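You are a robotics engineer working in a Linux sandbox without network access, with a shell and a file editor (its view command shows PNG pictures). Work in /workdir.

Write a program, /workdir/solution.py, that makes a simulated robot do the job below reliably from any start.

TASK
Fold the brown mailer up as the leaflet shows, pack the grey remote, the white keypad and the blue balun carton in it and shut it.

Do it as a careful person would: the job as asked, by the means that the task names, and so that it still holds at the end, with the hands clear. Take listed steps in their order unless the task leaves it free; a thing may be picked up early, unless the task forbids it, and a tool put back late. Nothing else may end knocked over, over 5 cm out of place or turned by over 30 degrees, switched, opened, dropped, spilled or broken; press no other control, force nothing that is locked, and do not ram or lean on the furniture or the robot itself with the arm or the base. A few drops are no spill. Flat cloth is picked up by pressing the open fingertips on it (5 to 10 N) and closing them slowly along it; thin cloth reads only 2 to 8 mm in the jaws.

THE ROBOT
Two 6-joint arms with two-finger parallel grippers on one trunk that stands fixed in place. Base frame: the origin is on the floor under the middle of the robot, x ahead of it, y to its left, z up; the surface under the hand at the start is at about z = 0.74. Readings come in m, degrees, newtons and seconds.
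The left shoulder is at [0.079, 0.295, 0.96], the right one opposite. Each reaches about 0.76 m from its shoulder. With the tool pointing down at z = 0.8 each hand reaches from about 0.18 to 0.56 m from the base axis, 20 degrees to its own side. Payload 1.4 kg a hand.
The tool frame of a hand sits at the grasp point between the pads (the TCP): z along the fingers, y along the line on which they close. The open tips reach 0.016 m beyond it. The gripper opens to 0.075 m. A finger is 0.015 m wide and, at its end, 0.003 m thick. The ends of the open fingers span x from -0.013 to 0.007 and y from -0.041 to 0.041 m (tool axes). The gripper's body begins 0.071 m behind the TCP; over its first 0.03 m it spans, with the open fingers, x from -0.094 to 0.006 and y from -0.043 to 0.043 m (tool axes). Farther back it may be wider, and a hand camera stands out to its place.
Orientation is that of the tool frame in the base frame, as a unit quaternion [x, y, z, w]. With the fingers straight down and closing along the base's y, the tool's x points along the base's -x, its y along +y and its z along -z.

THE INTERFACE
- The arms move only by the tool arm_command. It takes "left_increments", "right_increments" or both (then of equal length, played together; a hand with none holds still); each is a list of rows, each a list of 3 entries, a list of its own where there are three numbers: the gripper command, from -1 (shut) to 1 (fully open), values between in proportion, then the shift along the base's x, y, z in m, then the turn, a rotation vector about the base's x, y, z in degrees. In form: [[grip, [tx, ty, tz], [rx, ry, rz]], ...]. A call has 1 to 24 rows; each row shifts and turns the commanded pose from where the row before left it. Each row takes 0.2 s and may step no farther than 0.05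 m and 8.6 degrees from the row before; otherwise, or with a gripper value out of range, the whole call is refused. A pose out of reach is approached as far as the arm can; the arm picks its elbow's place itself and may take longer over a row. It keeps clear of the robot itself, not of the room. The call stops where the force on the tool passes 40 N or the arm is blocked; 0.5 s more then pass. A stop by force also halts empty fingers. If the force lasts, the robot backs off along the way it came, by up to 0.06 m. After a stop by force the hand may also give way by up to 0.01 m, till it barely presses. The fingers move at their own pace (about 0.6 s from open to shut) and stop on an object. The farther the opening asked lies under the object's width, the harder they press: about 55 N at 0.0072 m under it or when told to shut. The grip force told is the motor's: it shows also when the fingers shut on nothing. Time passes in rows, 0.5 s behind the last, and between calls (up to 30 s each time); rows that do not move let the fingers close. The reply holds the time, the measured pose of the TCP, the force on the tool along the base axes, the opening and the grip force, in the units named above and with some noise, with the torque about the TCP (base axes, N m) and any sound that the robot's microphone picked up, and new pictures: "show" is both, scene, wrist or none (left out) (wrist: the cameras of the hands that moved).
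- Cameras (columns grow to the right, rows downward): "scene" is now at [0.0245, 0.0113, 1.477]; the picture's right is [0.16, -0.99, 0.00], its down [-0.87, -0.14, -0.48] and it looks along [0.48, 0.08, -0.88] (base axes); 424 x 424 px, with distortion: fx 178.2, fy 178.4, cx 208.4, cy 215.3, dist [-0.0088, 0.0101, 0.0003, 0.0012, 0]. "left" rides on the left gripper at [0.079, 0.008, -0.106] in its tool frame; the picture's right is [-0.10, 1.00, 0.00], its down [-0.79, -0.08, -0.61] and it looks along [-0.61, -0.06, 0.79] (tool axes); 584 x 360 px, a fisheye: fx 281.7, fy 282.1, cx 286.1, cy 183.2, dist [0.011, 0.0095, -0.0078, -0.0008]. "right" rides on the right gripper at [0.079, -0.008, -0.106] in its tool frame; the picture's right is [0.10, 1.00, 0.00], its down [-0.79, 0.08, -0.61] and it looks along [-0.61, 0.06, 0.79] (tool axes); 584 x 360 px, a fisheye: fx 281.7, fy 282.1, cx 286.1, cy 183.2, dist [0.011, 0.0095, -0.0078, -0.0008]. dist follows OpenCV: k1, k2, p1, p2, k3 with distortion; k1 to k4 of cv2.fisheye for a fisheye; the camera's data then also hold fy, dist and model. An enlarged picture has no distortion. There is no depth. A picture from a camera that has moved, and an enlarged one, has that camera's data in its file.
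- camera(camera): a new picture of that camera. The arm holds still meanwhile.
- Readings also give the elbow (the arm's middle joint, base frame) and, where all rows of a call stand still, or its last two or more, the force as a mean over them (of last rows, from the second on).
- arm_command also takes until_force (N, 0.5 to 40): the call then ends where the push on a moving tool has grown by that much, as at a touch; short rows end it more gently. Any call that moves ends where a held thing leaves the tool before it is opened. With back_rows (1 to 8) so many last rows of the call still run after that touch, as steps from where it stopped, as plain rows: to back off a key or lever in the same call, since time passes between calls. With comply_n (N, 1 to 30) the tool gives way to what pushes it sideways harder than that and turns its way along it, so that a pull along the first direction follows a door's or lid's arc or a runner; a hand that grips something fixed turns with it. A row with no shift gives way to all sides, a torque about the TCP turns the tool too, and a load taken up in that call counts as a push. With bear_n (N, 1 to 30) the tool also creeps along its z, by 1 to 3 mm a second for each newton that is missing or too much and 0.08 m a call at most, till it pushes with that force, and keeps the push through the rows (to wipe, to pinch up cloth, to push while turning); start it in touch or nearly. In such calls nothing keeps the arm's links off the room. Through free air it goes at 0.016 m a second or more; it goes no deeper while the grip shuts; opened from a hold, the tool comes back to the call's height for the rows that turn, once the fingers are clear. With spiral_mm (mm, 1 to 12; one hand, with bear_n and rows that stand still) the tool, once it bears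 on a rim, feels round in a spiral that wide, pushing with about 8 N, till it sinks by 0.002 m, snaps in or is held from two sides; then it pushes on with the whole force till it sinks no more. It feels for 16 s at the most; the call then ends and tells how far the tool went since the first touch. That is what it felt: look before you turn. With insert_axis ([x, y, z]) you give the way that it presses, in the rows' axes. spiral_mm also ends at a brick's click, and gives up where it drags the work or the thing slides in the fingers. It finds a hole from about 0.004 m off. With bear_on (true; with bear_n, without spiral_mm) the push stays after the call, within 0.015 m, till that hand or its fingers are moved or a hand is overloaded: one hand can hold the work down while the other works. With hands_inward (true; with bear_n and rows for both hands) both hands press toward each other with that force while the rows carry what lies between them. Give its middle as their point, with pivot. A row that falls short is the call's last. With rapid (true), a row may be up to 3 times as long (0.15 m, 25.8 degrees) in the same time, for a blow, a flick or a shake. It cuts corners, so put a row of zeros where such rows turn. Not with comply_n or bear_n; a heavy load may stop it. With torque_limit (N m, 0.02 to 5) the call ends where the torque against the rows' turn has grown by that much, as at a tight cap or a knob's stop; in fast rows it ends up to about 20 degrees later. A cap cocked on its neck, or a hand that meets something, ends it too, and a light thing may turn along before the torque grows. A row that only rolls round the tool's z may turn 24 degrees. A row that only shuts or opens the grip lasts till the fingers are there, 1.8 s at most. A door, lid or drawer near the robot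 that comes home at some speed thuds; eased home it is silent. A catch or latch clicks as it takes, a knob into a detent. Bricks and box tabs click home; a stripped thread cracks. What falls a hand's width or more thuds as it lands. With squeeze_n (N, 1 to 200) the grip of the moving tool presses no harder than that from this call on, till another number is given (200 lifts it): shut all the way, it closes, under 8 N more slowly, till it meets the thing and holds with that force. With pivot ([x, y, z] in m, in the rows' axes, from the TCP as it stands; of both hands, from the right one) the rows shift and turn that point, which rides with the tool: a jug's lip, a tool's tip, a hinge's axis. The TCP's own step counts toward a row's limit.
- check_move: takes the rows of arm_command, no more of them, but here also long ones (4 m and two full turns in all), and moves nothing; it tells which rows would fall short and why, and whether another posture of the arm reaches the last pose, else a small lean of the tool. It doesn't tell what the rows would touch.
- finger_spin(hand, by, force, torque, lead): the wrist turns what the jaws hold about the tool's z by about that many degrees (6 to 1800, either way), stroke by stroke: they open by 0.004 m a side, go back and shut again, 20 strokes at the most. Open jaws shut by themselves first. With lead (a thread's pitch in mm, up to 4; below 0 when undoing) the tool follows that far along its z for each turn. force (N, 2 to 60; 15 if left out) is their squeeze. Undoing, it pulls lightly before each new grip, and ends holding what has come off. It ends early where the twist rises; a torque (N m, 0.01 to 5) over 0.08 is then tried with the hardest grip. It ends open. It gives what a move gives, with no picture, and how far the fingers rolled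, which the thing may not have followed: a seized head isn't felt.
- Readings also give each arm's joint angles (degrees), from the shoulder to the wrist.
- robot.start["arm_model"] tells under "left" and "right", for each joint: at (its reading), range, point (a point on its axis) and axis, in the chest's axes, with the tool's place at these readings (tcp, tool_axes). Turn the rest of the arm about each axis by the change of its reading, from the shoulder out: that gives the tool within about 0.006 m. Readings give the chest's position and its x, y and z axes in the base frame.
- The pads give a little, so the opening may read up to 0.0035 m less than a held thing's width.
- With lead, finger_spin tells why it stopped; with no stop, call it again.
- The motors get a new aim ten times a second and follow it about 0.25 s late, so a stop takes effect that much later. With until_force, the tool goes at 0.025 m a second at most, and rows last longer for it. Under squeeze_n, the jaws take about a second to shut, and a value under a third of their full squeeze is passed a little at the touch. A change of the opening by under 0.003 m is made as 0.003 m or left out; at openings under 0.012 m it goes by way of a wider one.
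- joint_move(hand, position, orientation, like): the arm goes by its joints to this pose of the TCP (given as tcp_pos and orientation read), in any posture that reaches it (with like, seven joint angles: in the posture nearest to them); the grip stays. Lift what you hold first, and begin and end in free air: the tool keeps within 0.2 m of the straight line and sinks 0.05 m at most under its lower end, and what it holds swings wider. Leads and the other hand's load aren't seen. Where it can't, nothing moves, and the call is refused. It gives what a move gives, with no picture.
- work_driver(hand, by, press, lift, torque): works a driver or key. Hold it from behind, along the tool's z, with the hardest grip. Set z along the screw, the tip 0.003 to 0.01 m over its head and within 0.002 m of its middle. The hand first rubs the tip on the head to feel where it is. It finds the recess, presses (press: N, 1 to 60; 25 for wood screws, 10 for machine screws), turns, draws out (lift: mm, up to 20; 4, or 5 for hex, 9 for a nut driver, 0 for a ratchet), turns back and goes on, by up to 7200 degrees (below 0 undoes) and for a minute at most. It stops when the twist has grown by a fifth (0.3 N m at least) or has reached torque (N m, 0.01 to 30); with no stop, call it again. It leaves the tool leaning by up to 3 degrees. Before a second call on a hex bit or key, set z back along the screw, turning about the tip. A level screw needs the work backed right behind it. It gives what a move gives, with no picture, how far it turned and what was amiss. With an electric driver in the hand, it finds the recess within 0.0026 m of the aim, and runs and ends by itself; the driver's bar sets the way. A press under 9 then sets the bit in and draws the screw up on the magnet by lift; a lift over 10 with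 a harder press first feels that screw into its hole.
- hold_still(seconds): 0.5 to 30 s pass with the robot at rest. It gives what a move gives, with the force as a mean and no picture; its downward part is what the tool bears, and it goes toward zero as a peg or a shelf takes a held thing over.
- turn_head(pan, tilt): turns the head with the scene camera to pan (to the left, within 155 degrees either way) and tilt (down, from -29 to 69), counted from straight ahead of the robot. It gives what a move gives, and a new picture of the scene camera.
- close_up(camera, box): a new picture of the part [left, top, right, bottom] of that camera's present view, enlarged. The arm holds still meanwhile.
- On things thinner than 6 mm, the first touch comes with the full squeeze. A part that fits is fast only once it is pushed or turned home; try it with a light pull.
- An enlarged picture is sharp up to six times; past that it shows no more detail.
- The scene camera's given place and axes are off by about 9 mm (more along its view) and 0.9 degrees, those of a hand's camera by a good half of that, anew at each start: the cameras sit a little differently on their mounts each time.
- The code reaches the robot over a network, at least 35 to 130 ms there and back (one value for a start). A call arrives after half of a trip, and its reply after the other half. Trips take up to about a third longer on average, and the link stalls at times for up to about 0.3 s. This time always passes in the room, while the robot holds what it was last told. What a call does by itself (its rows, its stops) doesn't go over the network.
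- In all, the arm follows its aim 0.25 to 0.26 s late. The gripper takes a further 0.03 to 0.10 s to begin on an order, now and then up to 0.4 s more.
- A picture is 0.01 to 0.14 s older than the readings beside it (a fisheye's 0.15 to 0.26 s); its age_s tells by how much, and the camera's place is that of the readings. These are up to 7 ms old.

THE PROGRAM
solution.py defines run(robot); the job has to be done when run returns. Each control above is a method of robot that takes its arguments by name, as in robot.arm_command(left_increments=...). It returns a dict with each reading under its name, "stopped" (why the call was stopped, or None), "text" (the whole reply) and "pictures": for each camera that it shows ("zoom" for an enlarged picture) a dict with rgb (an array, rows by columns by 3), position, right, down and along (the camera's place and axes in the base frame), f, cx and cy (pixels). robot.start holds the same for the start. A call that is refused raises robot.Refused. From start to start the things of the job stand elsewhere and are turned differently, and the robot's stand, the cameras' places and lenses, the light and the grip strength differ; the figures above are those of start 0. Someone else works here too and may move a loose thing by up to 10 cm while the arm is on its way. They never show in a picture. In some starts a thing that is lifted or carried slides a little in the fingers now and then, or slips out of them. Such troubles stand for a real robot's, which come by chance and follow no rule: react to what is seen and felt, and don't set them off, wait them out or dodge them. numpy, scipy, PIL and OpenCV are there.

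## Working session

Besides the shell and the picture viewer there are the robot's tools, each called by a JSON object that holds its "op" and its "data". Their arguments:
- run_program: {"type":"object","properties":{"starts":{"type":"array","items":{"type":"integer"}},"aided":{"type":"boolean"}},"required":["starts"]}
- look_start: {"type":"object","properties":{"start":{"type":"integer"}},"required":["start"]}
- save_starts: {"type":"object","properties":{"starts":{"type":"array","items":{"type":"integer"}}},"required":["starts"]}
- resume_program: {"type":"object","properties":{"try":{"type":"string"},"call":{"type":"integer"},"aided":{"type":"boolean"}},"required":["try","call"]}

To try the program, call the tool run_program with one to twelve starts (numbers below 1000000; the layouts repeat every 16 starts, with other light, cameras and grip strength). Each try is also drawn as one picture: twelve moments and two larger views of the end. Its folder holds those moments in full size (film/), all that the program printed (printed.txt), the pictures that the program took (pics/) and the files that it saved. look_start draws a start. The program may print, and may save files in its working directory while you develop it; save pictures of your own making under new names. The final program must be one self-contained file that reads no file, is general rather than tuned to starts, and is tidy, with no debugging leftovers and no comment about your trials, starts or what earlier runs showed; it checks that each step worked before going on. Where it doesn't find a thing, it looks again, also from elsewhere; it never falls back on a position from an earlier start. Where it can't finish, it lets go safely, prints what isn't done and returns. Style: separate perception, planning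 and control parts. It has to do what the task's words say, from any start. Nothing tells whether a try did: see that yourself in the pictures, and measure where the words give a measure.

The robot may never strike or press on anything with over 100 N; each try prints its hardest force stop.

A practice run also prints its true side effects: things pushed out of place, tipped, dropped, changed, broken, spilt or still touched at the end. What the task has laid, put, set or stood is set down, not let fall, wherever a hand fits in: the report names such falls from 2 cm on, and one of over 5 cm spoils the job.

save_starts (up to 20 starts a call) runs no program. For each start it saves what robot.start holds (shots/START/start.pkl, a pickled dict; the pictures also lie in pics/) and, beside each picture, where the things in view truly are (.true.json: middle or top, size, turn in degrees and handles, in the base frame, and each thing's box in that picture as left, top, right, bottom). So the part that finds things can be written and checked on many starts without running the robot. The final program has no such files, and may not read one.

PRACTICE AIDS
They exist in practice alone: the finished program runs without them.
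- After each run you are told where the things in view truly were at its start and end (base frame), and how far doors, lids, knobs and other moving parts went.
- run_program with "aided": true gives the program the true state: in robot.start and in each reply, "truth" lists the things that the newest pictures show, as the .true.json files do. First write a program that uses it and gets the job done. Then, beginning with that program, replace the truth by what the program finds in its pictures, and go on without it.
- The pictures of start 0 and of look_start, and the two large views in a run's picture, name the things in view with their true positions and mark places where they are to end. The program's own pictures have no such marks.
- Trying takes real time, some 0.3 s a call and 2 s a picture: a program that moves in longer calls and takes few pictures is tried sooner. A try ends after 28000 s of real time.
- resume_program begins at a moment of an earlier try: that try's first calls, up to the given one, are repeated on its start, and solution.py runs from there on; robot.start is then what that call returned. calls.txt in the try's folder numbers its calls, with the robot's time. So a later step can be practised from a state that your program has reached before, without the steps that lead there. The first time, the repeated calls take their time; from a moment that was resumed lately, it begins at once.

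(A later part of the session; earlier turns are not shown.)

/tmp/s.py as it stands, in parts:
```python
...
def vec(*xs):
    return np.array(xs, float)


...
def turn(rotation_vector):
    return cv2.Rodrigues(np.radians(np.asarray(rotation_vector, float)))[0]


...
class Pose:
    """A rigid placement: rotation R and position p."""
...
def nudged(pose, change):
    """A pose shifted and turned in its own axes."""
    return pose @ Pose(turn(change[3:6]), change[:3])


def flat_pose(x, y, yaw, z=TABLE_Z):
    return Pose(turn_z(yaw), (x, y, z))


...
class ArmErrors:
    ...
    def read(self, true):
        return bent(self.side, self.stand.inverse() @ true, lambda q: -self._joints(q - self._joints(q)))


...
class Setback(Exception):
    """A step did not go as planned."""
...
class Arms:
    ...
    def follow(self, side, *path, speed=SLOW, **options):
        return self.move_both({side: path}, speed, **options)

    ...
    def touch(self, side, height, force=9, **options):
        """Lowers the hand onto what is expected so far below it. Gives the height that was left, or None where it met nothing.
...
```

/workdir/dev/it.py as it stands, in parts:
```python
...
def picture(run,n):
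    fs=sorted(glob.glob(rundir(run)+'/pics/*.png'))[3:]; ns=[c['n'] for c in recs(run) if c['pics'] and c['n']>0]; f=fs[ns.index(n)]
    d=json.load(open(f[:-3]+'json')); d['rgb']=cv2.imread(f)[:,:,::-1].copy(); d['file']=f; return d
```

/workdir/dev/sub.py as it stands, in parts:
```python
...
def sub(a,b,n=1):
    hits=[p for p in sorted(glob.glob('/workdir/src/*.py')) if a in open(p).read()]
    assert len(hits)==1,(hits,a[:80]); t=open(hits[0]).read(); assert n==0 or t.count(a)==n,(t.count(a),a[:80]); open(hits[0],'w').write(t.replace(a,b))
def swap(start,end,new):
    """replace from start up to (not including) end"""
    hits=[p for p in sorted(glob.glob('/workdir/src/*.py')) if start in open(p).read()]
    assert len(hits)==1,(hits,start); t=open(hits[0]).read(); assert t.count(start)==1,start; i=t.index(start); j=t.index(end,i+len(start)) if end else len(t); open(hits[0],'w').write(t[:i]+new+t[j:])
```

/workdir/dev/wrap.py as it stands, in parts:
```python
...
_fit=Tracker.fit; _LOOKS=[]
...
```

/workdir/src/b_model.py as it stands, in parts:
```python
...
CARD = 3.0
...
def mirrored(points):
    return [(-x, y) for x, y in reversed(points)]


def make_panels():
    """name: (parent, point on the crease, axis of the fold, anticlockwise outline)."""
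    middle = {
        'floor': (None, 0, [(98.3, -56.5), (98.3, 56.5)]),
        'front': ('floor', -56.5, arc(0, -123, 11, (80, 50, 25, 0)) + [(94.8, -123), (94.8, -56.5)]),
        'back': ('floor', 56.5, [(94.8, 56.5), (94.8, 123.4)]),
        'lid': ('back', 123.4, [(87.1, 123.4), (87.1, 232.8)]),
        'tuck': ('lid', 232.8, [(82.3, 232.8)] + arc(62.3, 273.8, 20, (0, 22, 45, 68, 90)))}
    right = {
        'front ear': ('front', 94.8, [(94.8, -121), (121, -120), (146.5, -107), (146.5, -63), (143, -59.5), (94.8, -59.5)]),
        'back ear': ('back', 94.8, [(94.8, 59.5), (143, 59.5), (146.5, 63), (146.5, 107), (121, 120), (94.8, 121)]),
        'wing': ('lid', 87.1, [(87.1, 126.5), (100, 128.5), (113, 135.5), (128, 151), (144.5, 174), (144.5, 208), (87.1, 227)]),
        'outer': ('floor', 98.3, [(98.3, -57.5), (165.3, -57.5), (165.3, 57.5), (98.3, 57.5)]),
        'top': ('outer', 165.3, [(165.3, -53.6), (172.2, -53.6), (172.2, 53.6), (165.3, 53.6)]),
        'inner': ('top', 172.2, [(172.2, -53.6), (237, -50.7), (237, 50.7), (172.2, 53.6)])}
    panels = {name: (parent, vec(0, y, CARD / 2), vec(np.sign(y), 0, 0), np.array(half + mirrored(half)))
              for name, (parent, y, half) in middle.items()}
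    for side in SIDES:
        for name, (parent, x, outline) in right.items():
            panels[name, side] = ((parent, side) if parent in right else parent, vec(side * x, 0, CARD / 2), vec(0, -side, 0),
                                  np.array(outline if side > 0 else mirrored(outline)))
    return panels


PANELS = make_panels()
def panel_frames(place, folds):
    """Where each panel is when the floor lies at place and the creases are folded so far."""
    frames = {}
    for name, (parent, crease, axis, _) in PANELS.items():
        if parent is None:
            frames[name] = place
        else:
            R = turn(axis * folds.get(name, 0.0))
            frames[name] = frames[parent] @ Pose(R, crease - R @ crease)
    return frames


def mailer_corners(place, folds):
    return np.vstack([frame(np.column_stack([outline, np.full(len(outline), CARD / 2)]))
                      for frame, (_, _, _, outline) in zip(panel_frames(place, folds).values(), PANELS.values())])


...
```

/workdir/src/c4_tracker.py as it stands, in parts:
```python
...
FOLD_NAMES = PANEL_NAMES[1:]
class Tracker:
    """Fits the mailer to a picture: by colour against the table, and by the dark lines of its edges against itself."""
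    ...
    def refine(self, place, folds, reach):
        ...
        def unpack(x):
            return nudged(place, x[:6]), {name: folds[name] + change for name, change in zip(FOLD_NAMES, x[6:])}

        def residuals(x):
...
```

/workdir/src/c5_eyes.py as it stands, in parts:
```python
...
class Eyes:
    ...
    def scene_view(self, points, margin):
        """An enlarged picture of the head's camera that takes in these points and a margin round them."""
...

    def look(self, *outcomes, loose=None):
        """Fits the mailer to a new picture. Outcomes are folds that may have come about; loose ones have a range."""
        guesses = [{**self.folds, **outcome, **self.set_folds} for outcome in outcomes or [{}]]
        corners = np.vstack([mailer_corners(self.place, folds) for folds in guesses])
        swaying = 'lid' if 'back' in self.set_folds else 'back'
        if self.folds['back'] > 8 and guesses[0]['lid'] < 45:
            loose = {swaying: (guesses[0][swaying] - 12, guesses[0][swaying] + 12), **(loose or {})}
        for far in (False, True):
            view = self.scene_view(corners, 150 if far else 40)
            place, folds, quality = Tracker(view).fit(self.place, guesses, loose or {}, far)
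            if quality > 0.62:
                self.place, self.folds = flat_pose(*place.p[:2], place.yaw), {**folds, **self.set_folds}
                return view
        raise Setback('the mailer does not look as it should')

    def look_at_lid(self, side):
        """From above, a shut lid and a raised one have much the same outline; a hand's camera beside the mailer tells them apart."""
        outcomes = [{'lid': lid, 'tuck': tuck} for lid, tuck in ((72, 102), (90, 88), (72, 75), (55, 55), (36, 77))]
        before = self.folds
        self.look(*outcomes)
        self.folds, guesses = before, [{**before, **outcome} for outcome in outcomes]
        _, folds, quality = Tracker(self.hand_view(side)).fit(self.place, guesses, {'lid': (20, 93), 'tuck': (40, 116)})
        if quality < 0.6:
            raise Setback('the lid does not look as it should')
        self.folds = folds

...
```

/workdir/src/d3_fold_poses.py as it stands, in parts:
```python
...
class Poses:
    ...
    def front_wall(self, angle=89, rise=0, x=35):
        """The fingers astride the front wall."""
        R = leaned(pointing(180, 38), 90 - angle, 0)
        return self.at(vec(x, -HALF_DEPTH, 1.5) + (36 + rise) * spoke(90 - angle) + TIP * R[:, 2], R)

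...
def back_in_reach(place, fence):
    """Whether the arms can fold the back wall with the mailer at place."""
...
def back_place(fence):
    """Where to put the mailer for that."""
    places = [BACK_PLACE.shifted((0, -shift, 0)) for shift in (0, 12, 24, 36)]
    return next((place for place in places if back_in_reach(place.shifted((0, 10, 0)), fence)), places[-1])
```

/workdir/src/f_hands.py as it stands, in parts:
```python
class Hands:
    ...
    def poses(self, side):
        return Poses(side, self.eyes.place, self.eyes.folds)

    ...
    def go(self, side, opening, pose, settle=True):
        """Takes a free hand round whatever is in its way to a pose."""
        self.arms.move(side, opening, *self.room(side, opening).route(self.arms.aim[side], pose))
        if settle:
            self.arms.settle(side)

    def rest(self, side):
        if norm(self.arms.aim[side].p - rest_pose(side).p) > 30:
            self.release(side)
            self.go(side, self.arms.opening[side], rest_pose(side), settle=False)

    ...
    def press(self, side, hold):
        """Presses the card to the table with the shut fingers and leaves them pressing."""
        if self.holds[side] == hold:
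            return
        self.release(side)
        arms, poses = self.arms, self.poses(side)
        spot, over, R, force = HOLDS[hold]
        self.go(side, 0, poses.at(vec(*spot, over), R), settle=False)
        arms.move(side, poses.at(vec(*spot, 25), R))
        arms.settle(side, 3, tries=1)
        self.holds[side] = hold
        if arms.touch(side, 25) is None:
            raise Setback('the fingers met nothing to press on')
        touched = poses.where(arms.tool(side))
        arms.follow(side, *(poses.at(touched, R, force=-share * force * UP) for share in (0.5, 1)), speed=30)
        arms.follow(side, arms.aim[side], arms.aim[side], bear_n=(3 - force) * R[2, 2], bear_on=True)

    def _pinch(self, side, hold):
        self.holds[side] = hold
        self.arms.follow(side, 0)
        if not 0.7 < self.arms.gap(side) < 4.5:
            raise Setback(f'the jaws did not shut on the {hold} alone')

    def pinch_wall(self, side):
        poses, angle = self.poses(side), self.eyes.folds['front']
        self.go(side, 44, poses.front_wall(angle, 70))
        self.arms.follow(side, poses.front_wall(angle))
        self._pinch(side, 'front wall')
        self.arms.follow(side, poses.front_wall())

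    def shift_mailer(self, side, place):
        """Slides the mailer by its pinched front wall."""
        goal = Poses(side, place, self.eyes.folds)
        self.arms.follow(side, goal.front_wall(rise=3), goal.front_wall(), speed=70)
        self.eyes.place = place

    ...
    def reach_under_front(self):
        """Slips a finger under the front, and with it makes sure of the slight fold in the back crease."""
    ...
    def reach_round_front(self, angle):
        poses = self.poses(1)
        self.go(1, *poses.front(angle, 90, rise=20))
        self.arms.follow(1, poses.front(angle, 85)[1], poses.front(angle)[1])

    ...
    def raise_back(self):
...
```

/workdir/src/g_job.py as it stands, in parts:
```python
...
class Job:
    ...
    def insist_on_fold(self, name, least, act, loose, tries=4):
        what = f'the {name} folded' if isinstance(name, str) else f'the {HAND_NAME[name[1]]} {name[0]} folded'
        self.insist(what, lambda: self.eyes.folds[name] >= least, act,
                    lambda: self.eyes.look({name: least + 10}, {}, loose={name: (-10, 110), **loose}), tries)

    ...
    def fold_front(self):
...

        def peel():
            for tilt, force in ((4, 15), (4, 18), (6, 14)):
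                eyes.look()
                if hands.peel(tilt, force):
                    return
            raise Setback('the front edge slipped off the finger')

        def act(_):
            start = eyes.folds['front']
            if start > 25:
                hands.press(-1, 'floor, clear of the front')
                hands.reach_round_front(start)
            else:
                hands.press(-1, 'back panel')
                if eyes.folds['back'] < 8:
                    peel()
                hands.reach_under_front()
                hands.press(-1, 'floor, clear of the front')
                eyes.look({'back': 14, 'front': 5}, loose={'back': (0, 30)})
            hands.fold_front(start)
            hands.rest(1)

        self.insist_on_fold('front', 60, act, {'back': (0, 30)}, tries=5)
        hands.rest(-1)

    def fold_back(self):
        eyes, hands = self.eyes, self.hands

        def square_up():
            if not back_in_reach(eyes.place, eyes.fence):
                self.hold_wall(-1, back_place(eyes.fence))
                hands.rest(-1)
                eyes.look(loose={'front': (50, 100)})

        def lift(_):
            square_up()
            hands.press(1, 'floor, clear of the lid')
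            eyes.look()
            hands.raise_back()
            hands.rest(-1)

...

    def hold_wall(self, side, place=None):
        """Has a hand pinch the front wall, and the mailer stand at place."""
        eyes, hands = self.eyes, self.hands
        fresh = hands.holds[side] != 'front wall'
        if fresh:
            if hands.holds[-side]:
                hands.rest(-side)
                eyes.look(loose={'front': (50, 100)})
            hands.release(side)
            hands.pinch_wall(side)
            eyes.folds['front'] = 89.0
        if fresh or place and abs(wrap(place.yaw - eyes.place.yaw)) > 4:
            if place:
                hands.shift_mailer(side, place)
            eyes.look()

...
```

```bash
cd /workdir; for s in 172 175 164; do echo == $s; awk '/the front folded/{p=1} p{print} /ear folded/{if(p)exit}' runs/124_start$s/log.txt | cut -c1-170 | head -40; done; grep -n "HOLDS" -A8 src/d3_fold_poses.py | head -30; grep -n "def back_in_reach" -B2 -A14 src/*.py
```

```text
== 172
-- the front folded #186
> press -1 back panel #186-194 t275 
  look #195  (438,14,-60) q0.95 err 1,0,-0.8 
> peel 4 15 #195-205 t296 True
> reach_under_front #205-215 t319 
> press -1 floor, clear of the front #215-224 t330 
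  look #225  (438,16,-57) q0.86 err 0,-0,-0.4 front=5/20 back=19/18
> fold_front 0 #225-228 t348 
  look #230  (444,17,-54) q0.94 err 0,1,-0.7 front=74/75 back=16/17
-- the back folded #232
> pinch_wall -1 #232-239 t368 
> shift_mailer -1 (434,10,-61) #239-240 t369 
  look #241  (438,10,-60) q0.92 err 0,-0,-0.2 back=19/17
  look #245  (449,17,-61) q0.54 err -1,13,-1.2 tilt16 front=71/75 back=0/16?
  look #246 FAR (455,21,-61) q0.57 err -1,19,-1.2 tilt16 front=94/75 back=-0/16?
PRINT Setback, the back folded: the mailer does not look as it should
  look #247  (448,16,-61) q0.65 err -0,11,-1.2 tilt16 front=89/75 back=-12/16?
> press 1 floor, clear of the lid #247-253 t390 
  look #254  (439,11,-60) q0.38 err -0,1,-0.5 front=89/74 back=-12/16
  look #255 FAR (440,11,-60) q0.36 err 0,2,-0.5 front=89/74 back=-12/16
PRINT Setback, the back folded: the mailer does not look as it should
> withdraw #255-257 t396 
  look #258  (453,13,-60) q0.67 err 5,14,-0.5 tilt17 front=89/74 back=-14/17?
> press 1 floor, clear of the lid #258-265 t410 
  look #266  (439,11,-60) q0.38 err -0,2,-0.6 front=89/74 back=-14/17
  look #267 FAR (439,12,-60) q0.34 err -1,3,-0.6 front=89/74 back=-14/17
PRINT Setback, the back folded: the mailer does not look as it should
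> withdraw #267-269 t416 
  look #270  (448,17,-61) q0.64 err -1,13,-1.4 tilt18 front=89/74 back=-12/18?
> press 1 floor, clear of the lid #270-277 t430 
  look #278  (438,12,-61) q0.36 err -1,1,-1.0 front=89/74 back=-12/17
  look #279 FAR (439,12,-60) q0.37 err -1,2,-0.5 front=89/74 back=-12/17
PRINT Setback, the back folded: the mailer does not look as it should
> withdraw #279-281 t436 
  look #282  (447,17,-61) q0.61 err -0,11,-1.4 tilt18 front=89/74 back=-11/18?
  look #283 FAR (455,22,-61) q0.65 err -0,21,-1.6 tilt18 front=89/74 back=-18/18?
UNFINISHED the back folded
== 175
-- the front folded #168
> press -1 back panel #168-174 t238 
  look #175  (443,15,-62) q0.96 err 1,1,-0.1 
> peel 4 15 #175-186 t261 True
> reach_under_front #186-193 t281 
> press -1 floor, clear of the front #193-202 t294 
  look #203  (453,15,-57) q0.57 err 2,4,0.8 tilt6 front=5/31 back=24/17
  look #204 FAR (460,8,-57) q0.49 err 11,6,2.4 tilt4 front=5/40 back=21/17
PRINT Setback, the front folded: the mailer does not look as it should
> withdraw #204-208 t305 
  look #209  (449,17,-59) q0.71 err 1,-1,-0.2 tilt17 front=53/18 back=4/17?
> press -1 floor, clear of the front #209-216 t318 
> reach_round_front 53 #216-221 t328 
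> fold_front 53 #221-224 t344 
  look #226  (449,17,-59) q0.93 err 0,-0,-0.2 front=19/18 back=20/17
> press -1 back panel #226-234 t361 
> reach_under_front #234-241 t384 
> press -1 floor, clear of the front #241-249 t395 
  look #250  (448,21,-59) q0.82 err 1,-1,-0.3 front=5/24 back=20/17
> fold_front 19 #250-253 t412 
  look #255  (453,22,-57) q0.95 err 1,1,-0.2 front=75/75 back=18/17
-- the back folded #257
> press 1 floor, clear of the lid #257-263 t434 
  look #264  (452,24,-57) q0.96 err 0,-0,-0.3 back=19/17
> raise_back #264-273 t460 
  look #275  (455,24,-59) q0.92 err 0,0,-0.7 back=49/46
-- the back folded #275
> press 1 side flap #275-283 t477 
  look #284  (454,24,-59) q0.92 err 1,1,-0.9 back=48/46
> fold_back #284-292 t503 
  look #294  (451,21,-58) q0.98 err 1,-0,-0.7 front=75/75 back=83/84
-- the right back ear folded #296
== 164
-- the front folded #139
> press -1 back panel #139-147 t207 
  look #148  (442,15,-62) q0.96 err -1,-0,-0.3 
> peel 4 15 #148-158 t225 False
  look #159  (444,14,-62) q0.95 err -1,1,0.3 tilt3 
> peel 4 18 #159-169 t241 False
  look #170  (452,16,-60) q0.75 err -1,5,0.1 tilt10 back=0/10
> peel 6 14 #170-180 t256 False
PRINT Setback, the front folded: the front edge slipped off the finger
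> withdraw #180-183 t264 
  look #184  (445,14,-60) q0.77 err -2,-1,0.3 tilt12 front=28/1 back=3/12?
> press -1 floor, clear of the front #184-191 t277 
> reach_round_front 28 #191-196 t286 
> fold_front 28 #196-199 t303 
  look #201  (446,14,-60) q0.91 err -1,-1,0.3 front=3/1 back=13/12
> press -1 back panel #201-210 t321 
> reach_under_front #210-219 t346 
> press -1 floor, clear of the front #219-228 t358 
  look #229  (443,21,-59) q0.90 err -2,-1,-0.4 front=5/22 back=17/17
> fold_front 3 #229-232 t376 
  look #234  (449,21,-57) q0.92 err -1,1,-0.4 front=75/75 back=15/16
-- the back folded #236
> press 1 floor, clear of the lid #236-242 t397 
  look #243  (447,23,-57) q0.94 err -2,-1,-0.4 back=17/16
> raise_back #243-253 t424 
  look #255  (449,23,-58) q0.91 err -2,-0,0.0 back=48/46
-- the back folded #255
> press 1 side flap #255-264 t442 
  look #265  (448,23,-58) q0.91 err -1,-0,0.7 back=48/45
> fold_back #265-274 t469 
  look #276  (448,22,-58) q0.98 err -1,-0,-0.3 front=75/75 back=81/82
-- the right back ear folded #278
16:HOLDS = {'back panel': ((15, 92), 60, leaned(pointing(150, 0), 0, 25), 26),
17-         'floor, clear of the front': ((45, 18), 60, leaned(pointing(110, 0), 0, 15), 28),
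18-         'floor, clear of the lid': ((30, -8), 110, leaned(pointing(180, 0), 10, 8), 24),
19-         'side flap': ((178, -8), 90, leaned(pointing(90, 0), 25, 18), 24)}
20-BESIDE_WING = 172
21-ROLL_PATH = [(150, 100, 45, 69, 20), (105, 110, 45, 69, 20), (75, 104, 45, 69, 20), (53, 84, 45, 65, 20), (50, 66, 26, 55, 25),
22-             (54, 46, 12, 46, 30), (62, 26, -4, 41, 35), (70, 21, -12, 39, 38), (76, 21, -10, 32, 40), (81, 21, -7, 25, 40),
23-             (86, 21, -4, 17, 40), (89, 21, 0, 12, 40)]
24-
--
168:    (x, y), _, R, _ = HOLDS['side flap']
169-    behind, beside = (Poses(-1, place, {}).behind_lid(43, x=x, off=10) for x in (72, BESIDE_WING))
170-    margin = min(joint_margin(-1, behind), joint_margin(-1, beside), joint_margin(1, Poses(1, place, {}).at(vec(x, y, 0), R)))
171-    room = ball_gaps(arm_balls(-1, beside), np.column_stack([fence, np.zeros(len(fence))])).min()
172-    return margin > 10 and room > 15 and norm(place.p - BACK_PLACE.p) < 50
173-
174-
175-def back_place(fence):
176-    """Where to put the mailer for that."""
src/d3_fold_poses.py-164-
src/d3_fold_poses.py-165-
src/d3_fold_poses.py:166:def back_in_reach(place, fence):
src/d3_fold_poses.py-167-    """Whether the arms can fold the back wall with the mailer at place."""
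src/d3_fold_poses.py-168-    (x, y), _, R, _ = HOLDS['side flap']
src/d3_fold_poses.py-169-    behind, beside = (Poses(-1, place, {}).behind_lid(43, x=x, off=10) for x in (72, BESIDE_WING))
src/d3_fold_poses.py-170-    margin = min(joint_margin(-1, behind), joint_margin(-1, beside), joint_margin(1, Poses(1, place, {}).at(vec(x, y, 0), R)))
src/d3_fold_poses.py-171-    room = ball_gaps(arm_balls(-1, beside), np.column_stack([fence, np.zeros(len(fence))])).min()
src/d3_fold_poses.py-172-    return margin > 10 and room > 15 and norm(place.p - BACK_PLACE.p) < 50
src/d3_fold_poses.py-173-
src/d3_fold_poses.py-174-
src/d3_fold_poses.py-175-def back_place(fence):
src/d3_fold_poses.py-176-    """Where to put the mailer for that."""
src/d3_fold_poses.py-177-    places = [BACK_PLACE.shifted((0, -shift, 0)) for shift in (0, 12, 24, 36)]
src/d3_fold_poses.py-178-    return next((place for place in places if back_in_reach(place.shifted((0, 10, 0)), fence)), places[-1])
```

```bash
cd /workdir; for d in runs/1[012]*; do [ -f $d/log.txt ] || continue; awk -v d=$d '/-- the back folded/{p=1} /raise_back|ear folded/{p=0} p&&/pinch_wall|shift_mailer|look/{a=a"\n   "substr($0,1,100); if(/pinch_wall/)q=1} END{if(q)print d a}' $d/log.txt | head -6; done | head -70; sed -n 1,60p dev/rec.py; cat dev/tr.py | head -20
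```

```text
runs/109_start108
     look #235  (445,17,-54) q0.92 err -0,1,-1.0 back=17/18
     look #249  (446,17,-55) q0.91 err -0,1,-0.1 front=73/74 back=47/45?
   > pinch_wall -1 #249-254 t424 
   > shift_mailer -1 (434,10,-61) #254-255 t425 
     look #256  (437,11,-60) q0.92 err 1,1,-0.5 back=44/43
runs/124_start172
   > pinch_wall -1 #232-239 t368 
   > shift_mailer -1 (434,10,-61) #239-240 t369 
     look #241  (438,10,-60) q0.92 err 0,-0,-0.2 back=19/17
     look #245  (449,17,-61) q0.54 err -1,13,-1.2 tilt16 front=71/75 back=0/16?
     look #246 FAR (455,21,-61) q0.57 err -1,19,-1.2 tilt16 front=94/75 back=-0/16?


import pickle as _pickle
np.set_printoptions(precision=1, suppress=True, linewidth=200)
_LOG = open('log.txt', 'w')
def dbg(*a):
    _LOG.write(' '.join(('%.1f' % x) if isinstance(x, float) else str(x) for x in a) + '\n'); _LOG.flush()
_NAMES = {'front wall': 'front', 'back wall': 'back', 'lid': 'lid', 'tuck flap': 'tuck'}
for _s, _k in (('right', 'R'), ('left', 'L')):
    _NAMES.update({_s + ' front ear': 'fear' + _k, _s + ' back ear': 'bear' + _k, _s + ' outer wall': 'outer' + _k, _s + ' wall top': 'top' + _k, _s + ' inner wall': 'inner' + _k, _s + ' lid wing': 'wing' + _k})
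class Rec:
    """dev wrapper: keeps truth, logs stops and saves a record of calls"""
    def __init__(s, robot, fresh=True):
        s._r = robot; s.Refused = robot.Refused; s.truth = {}; s.ang = {}; s.calls = []; s.n = 0; s.t = 0; s.fresh = set()
        s.start = dict(robot.start); s._take('start', {}, robot.start)
    def _take(s, name, kw, r):
        s.t = r.get('time_s', s.t)
        if r.get('truth'): s.fresh = set()
        for t in r.get('truth', []) or []:
            n = t['name'].replace('brown mailer ', ''); s.truth[n] = t
            if 'now' in t: s.ang[_NAMES.get(n, n)] = t['now']; s.fresh.add(_NAMES.get(n, n))
        if r.get('stopped') and 'until_force' not in kw: dbg('  STOP', s.n, r['stopped'][:90])
        for k, v in r.items():
            if k not in ('text', 'stopped') and (isinstance(v, str) or 'sound' in k) and 'times' not in k and 'stopped in' not in k and 'so far' not in k and k not in ('taken', 'stops so far') and s.__dict__.setdefault('notes', []).append(k) is None and (s.notes.count(k) < 4 or k == 'heard'): dbg('  NOTE', s.n, k, ':', str(v)[:150])
        s.calls.append(dict(n=s.n, name=name, kw=kw, ang=dict(s.ang), fresh=set(s.fresh), box=s.truth.get('brown mailer'),
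                            r={k: v for k, v in r.items() if k not in ('pictures', 'text', 'truth', 'arm_model')}, pics=list(r.get('pictures', {}) or {}),
                            items={k: v for k, v in s.truth.items() if k in ('grey remote', 'white keypad', 'blue balun carton')}))
    def __getattr__(s, name):
        f = getattr(s._r, name)
        def call(**kw):
            r = f(**kw); s.n += 1; s._take(name, kw, r); return r
        return call
    def save(s): _pickle.dump(s.calls, open('rec.pkl', 'wb'))
    def box(s):
        t = s.truth['brown mailer']; B = flat_pose(1000 * t['centre'][0], 1000 * t['centre'][1], t['yaw'])
        return B @ Pose(None, (0, -56.5 * (1 - cos(t['tilt'])), 0))
    def show(s, tag=''):
        t = s.truth.get('brown mailer')
        if t: dbg(tag, '#%d t%.0f' % (s.n, s.t), ' '.join('%s%s=%.0f' % (k, '' if k in s.fresh else '?', v) for k, v in s.ang.items() if abs(v) > 0.9), '| box', int(t['centre'][0] * 1000), int(t['centre'][1] * 1000), t['yaw'], ('tilt %s' % t['tilt']) if t['tilt'] else '')
    def zoom(s, X, half_mm):
        if 'scene' not in s.__dict__: s.scene = s.camera(camera='scene')['pictures']['scene']
        p = s.scene; d = np.array(X) / 1000 - p['position']; z = d @ p['along']
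        u, v, h = p['cx'] + p['f'] * (d @ p['right']) / z, p['cy'] + p['f'] * (d @ p['down']) / z, p['f'] * half_mm / 1000 / z
        return s.close_up(camera='scene', box=[int(u - h), int(v - h), int(u + h), int(v + h)])
def side_angles(s, tag=''):
    k='RL'[s<0]; dbg(tag,'#%d'%r.n,'outer',r.ang['outer'+k],'top',r.ang['top'+k],'inner',r.ang['inner'+k],'sum',r.ang['outer'+k]+r.ang['top'+k]+r.ang['inner'+k],'gap',A.gap(s),'F',r.box().R.T@A.force(s),A.reading.get('heard',''))
exec(open('/workdir/dev/lk.py').read().split("if __name__")[0])
np.set_printoptions(precision=0,suppress=True,linewidth=200)
def trace(run_,side,a,b,frame='floor',jaw=1,keys=()):
    ks=sorted(int(f.split('_')[-1][:-4]) for f in glob.glob(rundir(run_)+'/state_*.b64')); k,job,G,*_=state(run_,max([k for k in ks if k<=a and k>0] or [ks[-1]]))
    L=[L for L in looks(run_) if L['n']<=a]; P,f=(Pose(*L[-1]['out'][:2]),L[-1]['out'][2]) if L else (job.eyes.place,job.eyes.folds)
    for c in recs(run_):
        if a<=c['n']<=b and 'left_tcp_pos' in c['r']:
            rd=c['r']; n=HAND_NAME[side]; T=job.arms.errors[side].true(toolof(rd,side)); g=1000*rd[n+'_finger_gap']; po=Poses(side,P,f)
            t=c['box']; bx='' if not t else 'box %.0f %.0f %.0f'%(1000*t['centre'][0],1000*t['centre'][1],t['yaw'])+(' tilt%d'%t['tilt'] if t['tilt']>1 else '')
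            print(c['n'],c['name'][:4],po.where(T,jaw*g/2,panel_frames(P,f)[frame]),'gap%.0f'%g,'F',P.R.T@rd[n+'_ft_force']*(side,1,1),' '.join('%s%s%.0f'%(k,'=' if k in c['fresh'] else '?',c['ang'].get(k,np.nan)) for k in keys),bx,(rd['stopped'] or '')[11:45],rd.get('heard',''))
if __name__=='__main__' and sys.argv[0].endswith('tr.py'):
    a=sys.argv; trace(a[1],int(a[2]),int(a[3]),int(a[4]),a[5],int(a[6]),a[7:])
```

```bash
cd /workdir; cat src/d3_fold_poses.py; grep -n "panel_frames\|FOLD_NAMES\|PANEL_NAMES" src/*.py | grep -v c4_tracker
```

```text
# ---------------------------------------------------------------------------
# Planning: the hands' poses at the mailer. They are given for the right hand; the left one's are their mirror images.
# A force (N) is what the finger is to press with: the soft arm is aimed that much beyond the card.
# ---------------------------------------------------------------------------

def leaned(R, to_front, to_right):
    return turn((0, to_right, 0)) @ turn((to_front, 0, 0)) @ R


def blended(first, second, share):
    return turn(np.clip(share, 0, 1) * turn_vector(second @ first.T)) @ first


HOLDS = {'back panel': ((15, 92), 60, leaned(pointing(150, 0), 0, 25), 26),
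         'floor, clear of the front': ((45, 18), 60, leaned(pointing(110, 0), 0, 15), 28),
         'floor, clear of the lid': ((30, -8), 110, leaned(pointing(180, 0), 10, 8), 24),
         'side flap': ((178, -8), 90, leaned(pointing(90, 0), 25, 18), 24)}
BESIDE_WING = 172
ROLL_PATH = [(150, 100, 45, 69, 20), (105, 110, 45, 69, 20), (75, 104, 45, 69, 20), (53, 84, 45, 65, 20), (50, 66, 26, 55, 25),
             (54, 46, 12, 46, 30), (62, 26, -4, 41, 35), (70, 21, -12, 39, 38), (76, 21, -10, 32, 40), (81, 21, -7, 25, 40),
             (86, 21, -4, 17, 40), (89, 21, 0, 12, 40)]


class Poses:
    def __init__(self, side, place, folds):
        self.side, self.place, self.folds = side, place, folds
        self.mirror = vec(side, 1, 1)
        self.lid = panel_frames(place, folds)['lid']

    def tip(self, jaw):
        return vec(0, jaw * self.side, TIP)

    def where(self, tool, jaw=0.0, frame=None):
        """The place of a fingertip, in the terms of at()."""
        return self.mirror * (frame or self.place).inverse()(tool(self.tip(jaw)))

    def at(self, point, R, jaw=0.0, force=None, frame=None):
        """The pose that puts the tip of the finger that stands at jaw on the tool's y on a point."""
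        frame, R = frame or self.place, self.mirror[:, None] * R * (1, self.side, 1)
        tool = frame @ Pose(R, self.mirror * point - R @ self.tip(jaw))
        return tool if force is None else leaning(self.side, tool, frame.R @ (self.mirror * force), self.tip(jaw))

    def peel(self, point, tilt, force=None):
        """One of the open fingers against the front edge of the blank."""
        return self.at(point, leaned(pointing(90, tilt, -90), 0, 8), OPEN / 2, force)

    def front(self, angle, radius=47, force=0, rise=0, x=72):
        """Opening and pose with one finger under the front wall and the other over it."""
        gap = np.interp(angle, (60, 148), (55, 35))
        R = blended(pointing(105, 50, -90), leaned(pointing(90, 0, -90), np.interp(angle, (70, 148), (20, 0)), 20), (angle - 10) / 60)
        push = spoke(-angle)
        point = vec(x, -HALF_DEPTH, 1.5 + rise) + radius * spoke(90 - angle) - 2 * push
        return gap, self.at(point, R, gap / 2, force * push)

    def under_floor(self, angle, force=0):
        """The same finger as it lifts front and floor about the back crease."""
        point = vec(62, HALF_DEPTH, 0) + 145 * spoke(90 - angle)
        return self.at(point, pointing(105, 50, -90), 27.5, force * spoke(-angle))

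    def under_lid(self, angle, force=0, x=68, lower=0):
        """The open fingers round the lid's edge while the back wall rises."""
        push, z = spoke(angle), pointing(180 - np.interp(angle, (16, 60, 100), (12, -5, -12)), 60)[:, 2]
        y = unit(push - z * (push @ z))
        below = max(2, z @ push / z[0] * (87 - x)) + lower
        point = vec(x, HALF_DEPTH, 0) + 122 * spoke(angle - 90) - below * push
        return self.at(point, np.column_stack([np.cross(y, z), y, z]), -30, force * push)

    def behind_lid(self, angle, force=0, x=72, off=0):
        """The shut fingers behind the lid while the back wall is bent on past upright."""
        azimuth, tilt, behind = (np.interp(angle, (55, 75, 100, 145), values)
                                 for values in ((199, 203, 205, 200), (58, 55, 50, 45), (9, 6, 5, 5)))
        radius = np.interp(angle, (75, 120), (118, 80))
        point = vec(x, HALF_DEPTH, 0) + radius * spoke(angle - 90) - (behind + off) * spoke(angle)
        return self.at(point, pointing(azimuth, tilt, 90), force=force * spoke(angle))

    def behind_wing(self, angle, force=0, x=122, off=6):
        """The shut fingers behind the flat wing, to set the back wall upright."""
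        point = vec(x, HALF_DEPTH, 0) + 135 * spoke(angle - 90) - off * spoke(angle)
        return self.at(point, pointing(170, 45), force=force * spoke(angle))

    def front_wall(self, angle=89, rise=0, x=35):
        """The fingers astride the front wall."""
        R = leaned(pointing(180, 38), 90 - angle, 0)
        return self.at(vec(x, -HALF_DEPTH, 1.5) + (36 + rise) * spoke(90 - angle) + TIP * R[:, 2], R)

    def tipped(self, angle):
        """The mailer's place when this hand rolls it onto its own side's edge, so that the other side lifts."""
        edge = Pose(None, (self.side * HALF_WIDTH, 0, 0))
        return self.place @ edge @ Pose(turn((0, self.side * angle, 0))) @ edge.inverse()

    def ear(self, wall, angle, force=0, radius=36, off=6):
        """The shut fingers behind the ear of the front or back wall."""
        end, upright, height = (1, 86, 20) if wall == 'back' else (-1, 88, 28)
        up, inward, right = vec(0, end * cos(upright), sin(upright)), vec(0, -end * sin(upright), cos(upright)), vec(1, 0, 0)
        push = inward * cos(angle) - right * sin(angle)
        point = vec(94.8, end * HALF_DEPTH, 1.5) + height * up + radius * (right * cos(angle) + inward * sin(angle)) - off * push
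        if wall == 'back':
            R = pointing(np.interp(angle, (0, 60, 100, 148), (190, 160, 132, 120)), np.interp(angle, (0, 148), (50, 40)), 90)
        else:
            R = leaned(pointing(15, 0), np.interp(angle, (0, 90, 148), (20, 5, -8)), 20)
        return self.at(point, R, force=force * push)

    def flap(self, x, z, to_right=50, force=None):
        """The shut fingers at the side flap."""
        return self.at(vec(x, -12, z), leaned(pointing(90, 0), 20, to_right), force=force)

    def outer_wall(self, angle, force=3):
        push = vec(-sin(angle), 0, cos(angle))
        return self.flap(HALF_WIDTH + 52 * cos(angle) + 4 * sin(angle), 1.5 + 52 * sin(angle) - 3 * cos(angle), force=force * push)

    def roll(self, x, z, to_right, gap, to_front, force=None):
        """Opening and pose with the inner finger on the side flap, to roll it over the ears."""
        point = vec(x, np.interp(to_front, (20, 40, 50), (-12, 20, 32)), z)
        return gap, self.at(point, leaned(pointing(90, 0), to_front, to_right), gap / 2, force)

    def packing(self, z, x=0, y=6):
        """The hand with an item lengthwise over the mailer; it leans away from the upright lid."""
        R = leaned(pointing(180, 0), 14, 0)
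        return self.at(vec(x, y, z) + TIP * R[:, 2], R)

    def lid_edge(self, x, along, inward, gap, slant, out=0, force=None):
        """Opening and pose with the fingers in the lid's plane, astride it; along and inward count from its hinge."""
        z, across = vec(-sin(slant), -cos(slant), 0), vec(cos(slant), -sin(slant), 0)
        point = vec(x, 123.4 + along, 1.5 + inward) - out * z
        return gap, self.at(point, np.column_stack([across, np.cross(z, across), z]), gap / 2, force, self.lid)

    def tuck(self, angle, force):
        push = spoke(angle)
        _, along, inward = 48 * spoke(angle - 90) - 2 * push
        return self.lid_edge(25, LID_LENGTH + along, inward, 56, 50, force=force * push)

    def wing(self, angle, force=0, out=0, off=5):
        """The shut fingers behind the lid's wing, well in from its free edge."""
        radius = np.interp(angle, (30, 75, 120, 175), (34, 27, 29, 37)) + out
        lid, push = self.place.inverse() @ self.lid, vec(-sin(angle), 0, cos(angle))
        point = vec(87.1, 178.4, 1.5) + radius * vec(cos(angle), 0, sin(angle)) - off * push
        R = pointing(np.interp(angle, (0, 60, 100, 170), (185, 168, 150, 128)), np.interp(angle, (0, 100, 170), (55, 64, 70)), 90)
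        return self.at(lid(point), R, force=force * lid.R @ push)

    def lid_corner(self, angle, down=0, forward=0, gap=18, rise=0, behind=0, to_front=None):
        """Opening and pose with the fingers astride the corner of lid and tuck, as the lid comes down."""
        to_front = np.interp(angle, (0, 55), (-12, 12)) if to_front is None else to_front
        from_corner = 17 * sin(90 - to_front + angle - 68) / sin(68)
        point = LID_HINGE + (5, behind + 1.5, rise + 2) + (110.5 - from_corner) * spoke(angle) + 1.5 * spoke(angle - 90)
        R = leaned(pointing(180, 35), to_front, 0)
        return gap, self.at(point, R, np.sign(R[1, 1]) * gap / 2, vec(0, -forward, -down))

    def side_view(self):
        """The hand beside the mailer, where its camera sees the lid against the table."""
        return self.at(vec(175, -25, 125), pointing(180, 24))

    def on_lid(self, angle, force=0, down=0, along=36, off=3):
        """The shut fingers on the outside of the lid; near the hinge they can push hard enough to keep the mailer from sliding."""
        point = LID_HINGE + along * spoke(angle) + off * spoke(angle - 90)
        R = leaned(pointing(180, 30), np.interp(angle, (30, 90), (-5, 5)), 0)
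        return self.at(point, R, force=force * spoke(angle + 90) - down * UP)

    def on_tuck(self, lid, tuck, force=0, off=3):
        """The shut fingers on the outside of the tuck."""
        point = LID_HINGE + LID_LENGTH * spoke(lid) + 40 * spoke(lid + tuck) + off * spoke(lid + tuck - 90)
        return self.at(point, pointing(140, 55, 90), force=force * spoke(lid + tuck + 90))


def back_in_reach(place, fence):
    """Whether the arms can fold the back wall with the mailer at place."""
    (x, y), _, R, _ = HOLDS['side flap']
    behind, beside = (Poses(-1, place, {}).behind_lid(43, x=x, off=10) for x in (72, BESIDE_WING))
    margin = min(joint_margin(-1, behind), joint_margin(-1, beside), joint_margin(1, Poses(1, place, {}).at(vec(x, y, 0), R)))
    room = ball_gaps(arm_balls(-1, beside), np.column_stack([fence, np.zeros(len(fence))])).min()
    return margin > 10 and room > 15 and norm(place.p - BACK_PLACE.p) < 50


def back_place(fence):
    """Where to put the mailer for that."""
    places = [BACK_PLACE.shifted((0, -shift, 0)) for shift in (0, 12, 24, 36)]
    return next((place for place in places if back_in_reach(place.shifted((0, 10, 0)), fence)), places[-1])
src/b_model.py:53:def panel_frames(place, folds):
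src/b_model.py:67:                      for frame, (_, _, _, outline) in zip(panel_frames(place, folds).values(), PANELS.values())])
src/c1_vision.py:114:PANEL_NAMES = list(PANELS)
src/c1_vision.py:180:    frames = panel_frames(place, {})
src/c5_eyes.py:17:        self.place, self.folds, self.set_folds = None, dict.fromkeys(FOLD_NAMES, 0.0), {}
src/d1_routes.py:27:    for frame, bounds, (_, _, _, outline) in zip(panel_frames(place, folds).values(), PANEL_BOUNDS, PANELS.values()):
src/d3_fold_poses.py:30:        self.lid = panel_frames(place, folds)['lid']
```

```bash
cd /workdir; python3 dev/tr.py 124_start172 -1 230 245 floor 0 front back | cut -c1-150; grep -h "tilt[0-9]" runs/1[12]*/log.txt | wc -l;  grep "tilt[0-9]" runs/1[12]*/log.txt | grep -v "124_start172" | cut -c6-130 | head -30
```

```text
231 arm_ [60. 22. 47.] gap0 F [-1.  0. -3.] front=75 back=17 box 445 29 -53 tilt18  
232 arm_ [342.  64. 175.] gap0 F [-1. -0. -3.] front=75 back?17 box 445 29 -53 tilt18  
233 arm_ [ 37. -84.  89.] gap44 F [ 5. -1.  1.] front=73 back=17 box 444 26 -52 tilt13  
234 hold [ 31. -84.  92.] gap44 F [ 5. -0.  1.] front=73 back=17 box 445 26 -52 tilt14  
235 arm_ [ 27. -82.  91.] gap44 F [ 5. -2.  1.] front=73 back=17 box 446 25 -52 tilt14  
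236 hold [ 25. -82.  91.] gap44 F [ 6. -1.  1.] front=73 back=17 box 447 25 -52 tilt14  
237 arm_ [ 28. -64.  24.] gap44 F [-0. -1.  3.] front=73 back=17 box 458 35 -55  
238 arm_ [ 25. -62.  26.] gap2 F [-1. -0.  3.] front=73 back=17 box 445 25 -53  
239 arm_ [ 23. -52.  27.] gap2 F [ 5. -0.  3.] front=87 back=17 box 450 28 -53  
240 arm_ [ 30. -62.  27.] gap2 F [-3.  1.  7.] front=88 back=17 box 438 19 -59  
242 arm_ [ 30. -66.  26.] gap36 F [0. 1. 2.] front=75 back=16 box 439 19 -59 tilt9  
243 arm_ [ 26. -65. 102.] gap36 F [-0. -0. -3.] front=75 back=16 box 440 20 -59 tilt16  
244 arm_ [336.  67. 175.] gap36 F [ 2. -4. -1.] front=75 back?16 box 440 20 -59 tilt16  
16
120_start112/log.txt:  look #231  (443,13,-62) q0.96 err -2,0,0.0 tilt2 
120_start112/log.txt:  look #242  (443,13,-61) q0.97 err -2,-0,-0.8 tilt2 
120_start112/log.txt:  look #253  (445,12,-61) q0.95 err -1,0,-0.5 tilt5 
124_start164/log.txt:  look #159  (444,14,-62) q0.95 err -1,1,0.3 tilt3 
124_start164/log.txt:  look #170  (452,16,-60) q0.75 err -1,5,0.1 tilt10 back=0/10
124_start164/log.txt:  look #184  (445,14,-60) q0.77 err -2,-1,0.3 tilt12 front=28/1 back=3/12?
124_start175/log.txt:  look #203  (453,15,-57) q0.57 err 2,4,0.8 tilt6 front=5/31 back=24/17
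124_start175/log.txt:  look #204 FAR (460,8,-57) q0.49 err 11,6,2.4 tilt4 front=5/40 back=21/17
124_start175/log.txt:  look #209  (449,17,-59) q0.71 err 1,-1,-0.2 tilt17 front=53/18 back=4/17?
```

```bash
cd /workdir; cat > /tmp/e.py <<'EOF'
exec(open('/workdir/dev/sub.py').read())
sub("""        'floor': (None, 0, [(98.3, -56.5), (98.3, 56.5)]),
        'front': ('floor', -56.5,""","""        'floor': (None, 56.5, [(98.3, -56.5), (98.3, 56.5)]),
        'front': ('floor', -56.5,""")
sub("""    panels = {name: (parent, vec(0, y, CARD / 2), vec(np.sign(y), 0, 0), np.array(half + mirrored(half)))
""","""    panels = {name: (parent, vec(0, y, CARD / 2), vec(np.sign(y) if parent else -1, 0, 0), np.array(half + mirrored(half)))
""")
swap('''    """Where each panel is when the floor lies at place''','def mailer_corners','''    """Where each panel is when the mailer lies at place and the creases are folded so far.
    The floor's own fold tips the whole mailer about the back crease."""
    frames = {None: place}
    for name, (parent, crease, axis, _) in PANELS.items():
        R = turn(axis * folds.get(name, 0.0))
        frames[name] = frames[parent] @ Pose(R, crease - R @ crease)
    return {name: frames[name] for name in PANELS}


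''')
sub("""            return nudged(place, x[:6]), {name: folds[name] + change for name, change in zip(FOLD_NAMES, x[6:])}
""","""            return nudged(place, x[:6]), {**folds, **{name: folds[name] + change for name, change in zip(FOLD_NAMES, x[6:])}}
""")
sub("""        self.place, self.folds, self.set_folds = None, dict.fromkeys(FOLD_NAMES, 0.0), {}
""","""        self.place, self.folds, self.set_folds, self.may_tip = None, dict.fromkeys(PANELS, 0.0), {}, False
""")
swap('''    def look(self, *outcomes, loose=None):''','    def look_at_lid','''    def _fit(self, view, guesses, ranges, far):
        """With a slight fold in its back crease, the mailer may have tipped onto the lid."""
        fit = Tracker(view).fit(self.place, guesses, ranges, far)
        if not self.may_tip or fit[2] > 0.9:
            return fit
        tipped = [{**guess, 'floor': angle, 'back': angle} for guess in guesses for angle in (6.0, 11.0, 16.0)]
        return max(fit, Tracker(view).fit(self.place, tipped, ranges, far), key=lambda fit: fit[2])

    def look(self, *outcomes, loose=None):
        """Fits the mailer to a new picture. Outcomes are folds that may have come about; loose ones have a range."""
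        guesses = [{**self.folds, 'floor': 0.0, **outcome, **self.set_folds} for outcome in outcomes or [{}]]
        corners = np.vstack([mailer_corners(self.place, folds) for folds in guesses])
        swaying = 'lid' if 'back' in self.set_folds else 'back'
        if self.may_tip:
            loose = {'back': (0, 32), **(loose or {})}
        elif self.folds['back'] > 8 and guesses[0]['lid'] < 45:
            loose = {swaying: (guesses[0][swaying] - 12, guesses[0][swaying] + 12), **(loose or {})}
        for far in (False, True):
            view = self.scene_view(corners, 150 if far else 40)
            place, folds, quality = self._fit(view, guesses, loose or {}, far)
            if quality > 0.62:
                self.place, self.folds = flat_pose(*place.p[:2], place.yaw), {**folds, **self.set_folds}
                return view
        raise Setback('the mailer does not look as it should')

''')
sub("""        self.holds[side] = hold
        if arms.touch(side, 25) is None:
""","""        self.holds[side], self.eyes.folds['floor'] = hold, 0.0
        if arms.touch(side, 25) is None:
""")
swap("    def pinch_wall(self, side):","    def shift_mailer",'''    def pinch_wall(self, side):
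        folds = self.eyes.folds
        tipped = Poses(side, panel_frames(self.eyes.place, folds)['floor'], folds)
        self.go(side, 44, tipped.front_wall(folds['front'], 70))
        self.arms.follow(side, tipped.front_wall(folds['front']))
        self._pinch(side, 'front wall')
        self.arms.follow(side, self.poses(side).front_wall())
        folds.update(floor=0.0, front=89.0)

''')
sub("""            hands.pinch_wall(side)
            eyes.folds['front'] = 89.0
""","""            hands.pinch_wall(side)
""")
swap("        def peel():","    def hold_wall",'''        def peel():
            for tilt, force in ((4, 15), (4, 18), (6, 14), (4, 16)):
                eyes.look()
                if eyes.folds['floor'] > 8 or hands.peel(tilt, force):
                    return
            raise Setback('the front edge slipped off the finger')

        def act(_):
            start = eyes.folds['front']
            if start > 25:
                hands.press(-1, 'floor, clear of the front')
                hands.reach_round_front(start)
            else:
                hands.press(-1, 'back panel')
                peel()
                hands.reach_under_front()
                hands.press(-1, 'floor, clear of the front')
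                eyes.look({'back': 16, 'front': 20}, loose={'front': (0, 44)})
            hands.fold_front(start)
            hands.rest(1)

        eyes.may_tip = True
        self.insist_on_fold('front', 60, act, {}, tries=5)
        hands.rest(-1)

    def fold_back(self):
        eyes, hands = self.eyes, self.hands

        def square_up():
            if not back_in_reach(eyes.place, eyes.fence):
                hands.rest(1)
                eyes.look(loose={'front': (50, 100)})
                self.hold_wall(-1, back_place(eyes.fence))
                hands.rest(-1)
                eyes.look(loose={'front': (50, 100)})

        def lift(_):
            square_up()
            hands.press(1, 'floor, clear of the lid')
            eyes.look(loose={'front': (50, 100)})
            hands.raise_back()
            hands.rest(-1)

        def bend(_):
            square_up()
            hands.press(1, 'side flap')
            eyes.look()
            hands.fold_back()
            hands.rest(-1)

        self.insist_on_fold('back', 38, lift, {})
        eyes.may_tip = False
        self.insist_on_fold('back', 74, bend, {'front': (40, 100)})
        hands.rest(1)

''')
EOF
python3 /tmp/e.py; cat dev/sub.py; head -30 dev/vb.py; cat src/d1_routes.py | sed -n 1,60p
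```

```text
import glob
def sub(a,b,n=1):
    hits=[p for p in sorted(glob.glob('/workdir/src/*.py')) if a in open(p).read()]
    assert len(hits)==1,(hits,a[:80]); t=open(hits[0]).read(); assert n==0 or t.count(a)==n,(t.count(a),a[:80]); open(hits[0],'w').write(t.replace(a,b))
def swap(start,end,new):
    """replace from start up to (not including) end"""
    hits=[p for p in sorted(glob.glob('/workdir/src/*.py')) if start in open(p).read()]
    assert len(hits)==1,(hits,start); t=open(hits[0]).read(); assert t.count(start)==1,start; i=t.index(start); j=t.index(end,i+len(start)) if end else len(t); open(hits[0],'w').write(t[:i]+new+t[j:])
import pickle,glob,sys,time,json
for f in sorted(glob.glob('/workdir/src/*.py')): exec(compile(open(f).read(),f,'exec'))
np.set_printoptions(precision=2,suppress=True,linewidth=200)
def overlay(view,frames,camera=None,scale=2):
    camera=camera or view.camera; im=cv2.resize(view.rgb[:,:,::-1],None,fx=scale,fy=scale,interpolation=cv2.INTER_CUBIC).copy()
    rim=Rim(frames,camera.p)
    for (u,v),s in zip((view.pixels(rim.points(frames),camera)+0.5)*scale-0.5,rim.skyline):
        if abs(u)<5000 and abs(v)<5000: cv2.circle(im,(int(u*8),int(v*8)),8,(255,0,0) if s else (0,160,0),-1,cv2.LINE_AA,3)
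    return im
def montage(ims,cols,path='/workdir/pics/m.png'):
    H=max(i.shape[0] for i in ims);W=max(i.shape[1] for i in ims); M=np.zeros((H*(-(-len(ims)//cols)),W*min(cols,len(ims)),3),np.uint8)
    for k,im in enumerate(ims): M[k//cols*H:k//cols*H+im.shape[0],k%cols*W:k%cols*W+im.shape[1]]=im
    cv2.imwrite(path,M)
def toolof(r,s):
    n=HAND_NAME[s]; return Pose(Rotation.from_quat(r[n+'_orientation']).as_matrix(),1000*np.array(r[n+'_tcp_pos']))


# ---------------------------------------------------------------------------
# Planning: ways through free air
# ---------------------------------------------------------------------------

DOWN = pointing(0, 0)
SAFE = 25.0


def rest_pose(side):
    return Pose(DOWN, (300, -330 * side, 930))


def aside_pose(side):
    return Pose(DOWN, (240, -480 * side, 960))


def lookouts(side):
    """Poses from which a hand's camera sees its half of the table, and round the mailer."""
    return [rest_pose(side), Pose(pointing(30 * side, 10), (440, -320 * side, 930))]


def mailer_points(place, folds):
    """Points all over the mailer."""
    points = []
    for frame, bounds, (_, _, _, outline) in zip(panel_frames(place, folds).values(), PANEL_BOUNDS, PANELS.values()):
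        grid = np.stack(np.meshgrid(*(np.linspace(a, b, 2 + int((b - a) / 12)) for a, b in zip(outline.min(0), outline.max(0)))), -1).reshape(-1, 2)
        grid = np.vstack([grid[(grid @ bounds[:, :2].T + bounds[:, 2]).max(1) < 0.1], outline])
        points.append(frame(np.column_stack([grid, np.full(len(grid), CARD / 2)])))
    return np.vstack(points)


def fence_points(plan, free):
    """Whatever stands behind the free part of the table, or beside its ends, may be tall: points of fences along there."""
    columns = [j for j in range(free.shape[1]) if free[:, j].sum() * plan.cell > 200]
    feet = [plan.xy[np.flatnonzero(free[:, j])[-1], j] for j in columns]
    behind = [(max(x, 620), y, TABLE_Z + z) for x, y in feet[::4] for z in range(0, 300, 20)]
    ends = (feet[0][1] - 160, feet[-1][1] + 160)
    return np.array(behind + [(x, y, TABLE_Z + z) for y in ends for x in range(440, 700, 20) for z in range(0, 180, 20)])


class Room:
    """What one arm has to keep clear of: the table, points of things on it, the other arm and the robot itself."""

    def __init__(self, side, gap, points, other_arm):
        self.side, self.gap, self.things, self.other_arm = side, gap, cKDTree(points), other_arm

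    def clearance(self, tool):
        balls = arm_balls(self.side, tool, self.gap)
        middles, radii = balls[:, :3], balls[:, 3]
        nearest = np.minimum(self.things.query(middles)[0], middles[:, 2] - TABLE_Z)
        apart = ball_gaps(balls, self.other_arm).min() - 10
        return min((nearest - radii).min(), apart, body_clearance(balls), 6 * joint_margin(self.side, tool))

    def route(self, start, goal):
        """Poses that lead from start to goal by the shortest way that is about as clear as its ends allow."""
        rest, outward = rest_pose(self.side), vec(-0.4, -self.side, 0.3)
        stops = [start, goal, rest]
        for end in (start, goal):
```

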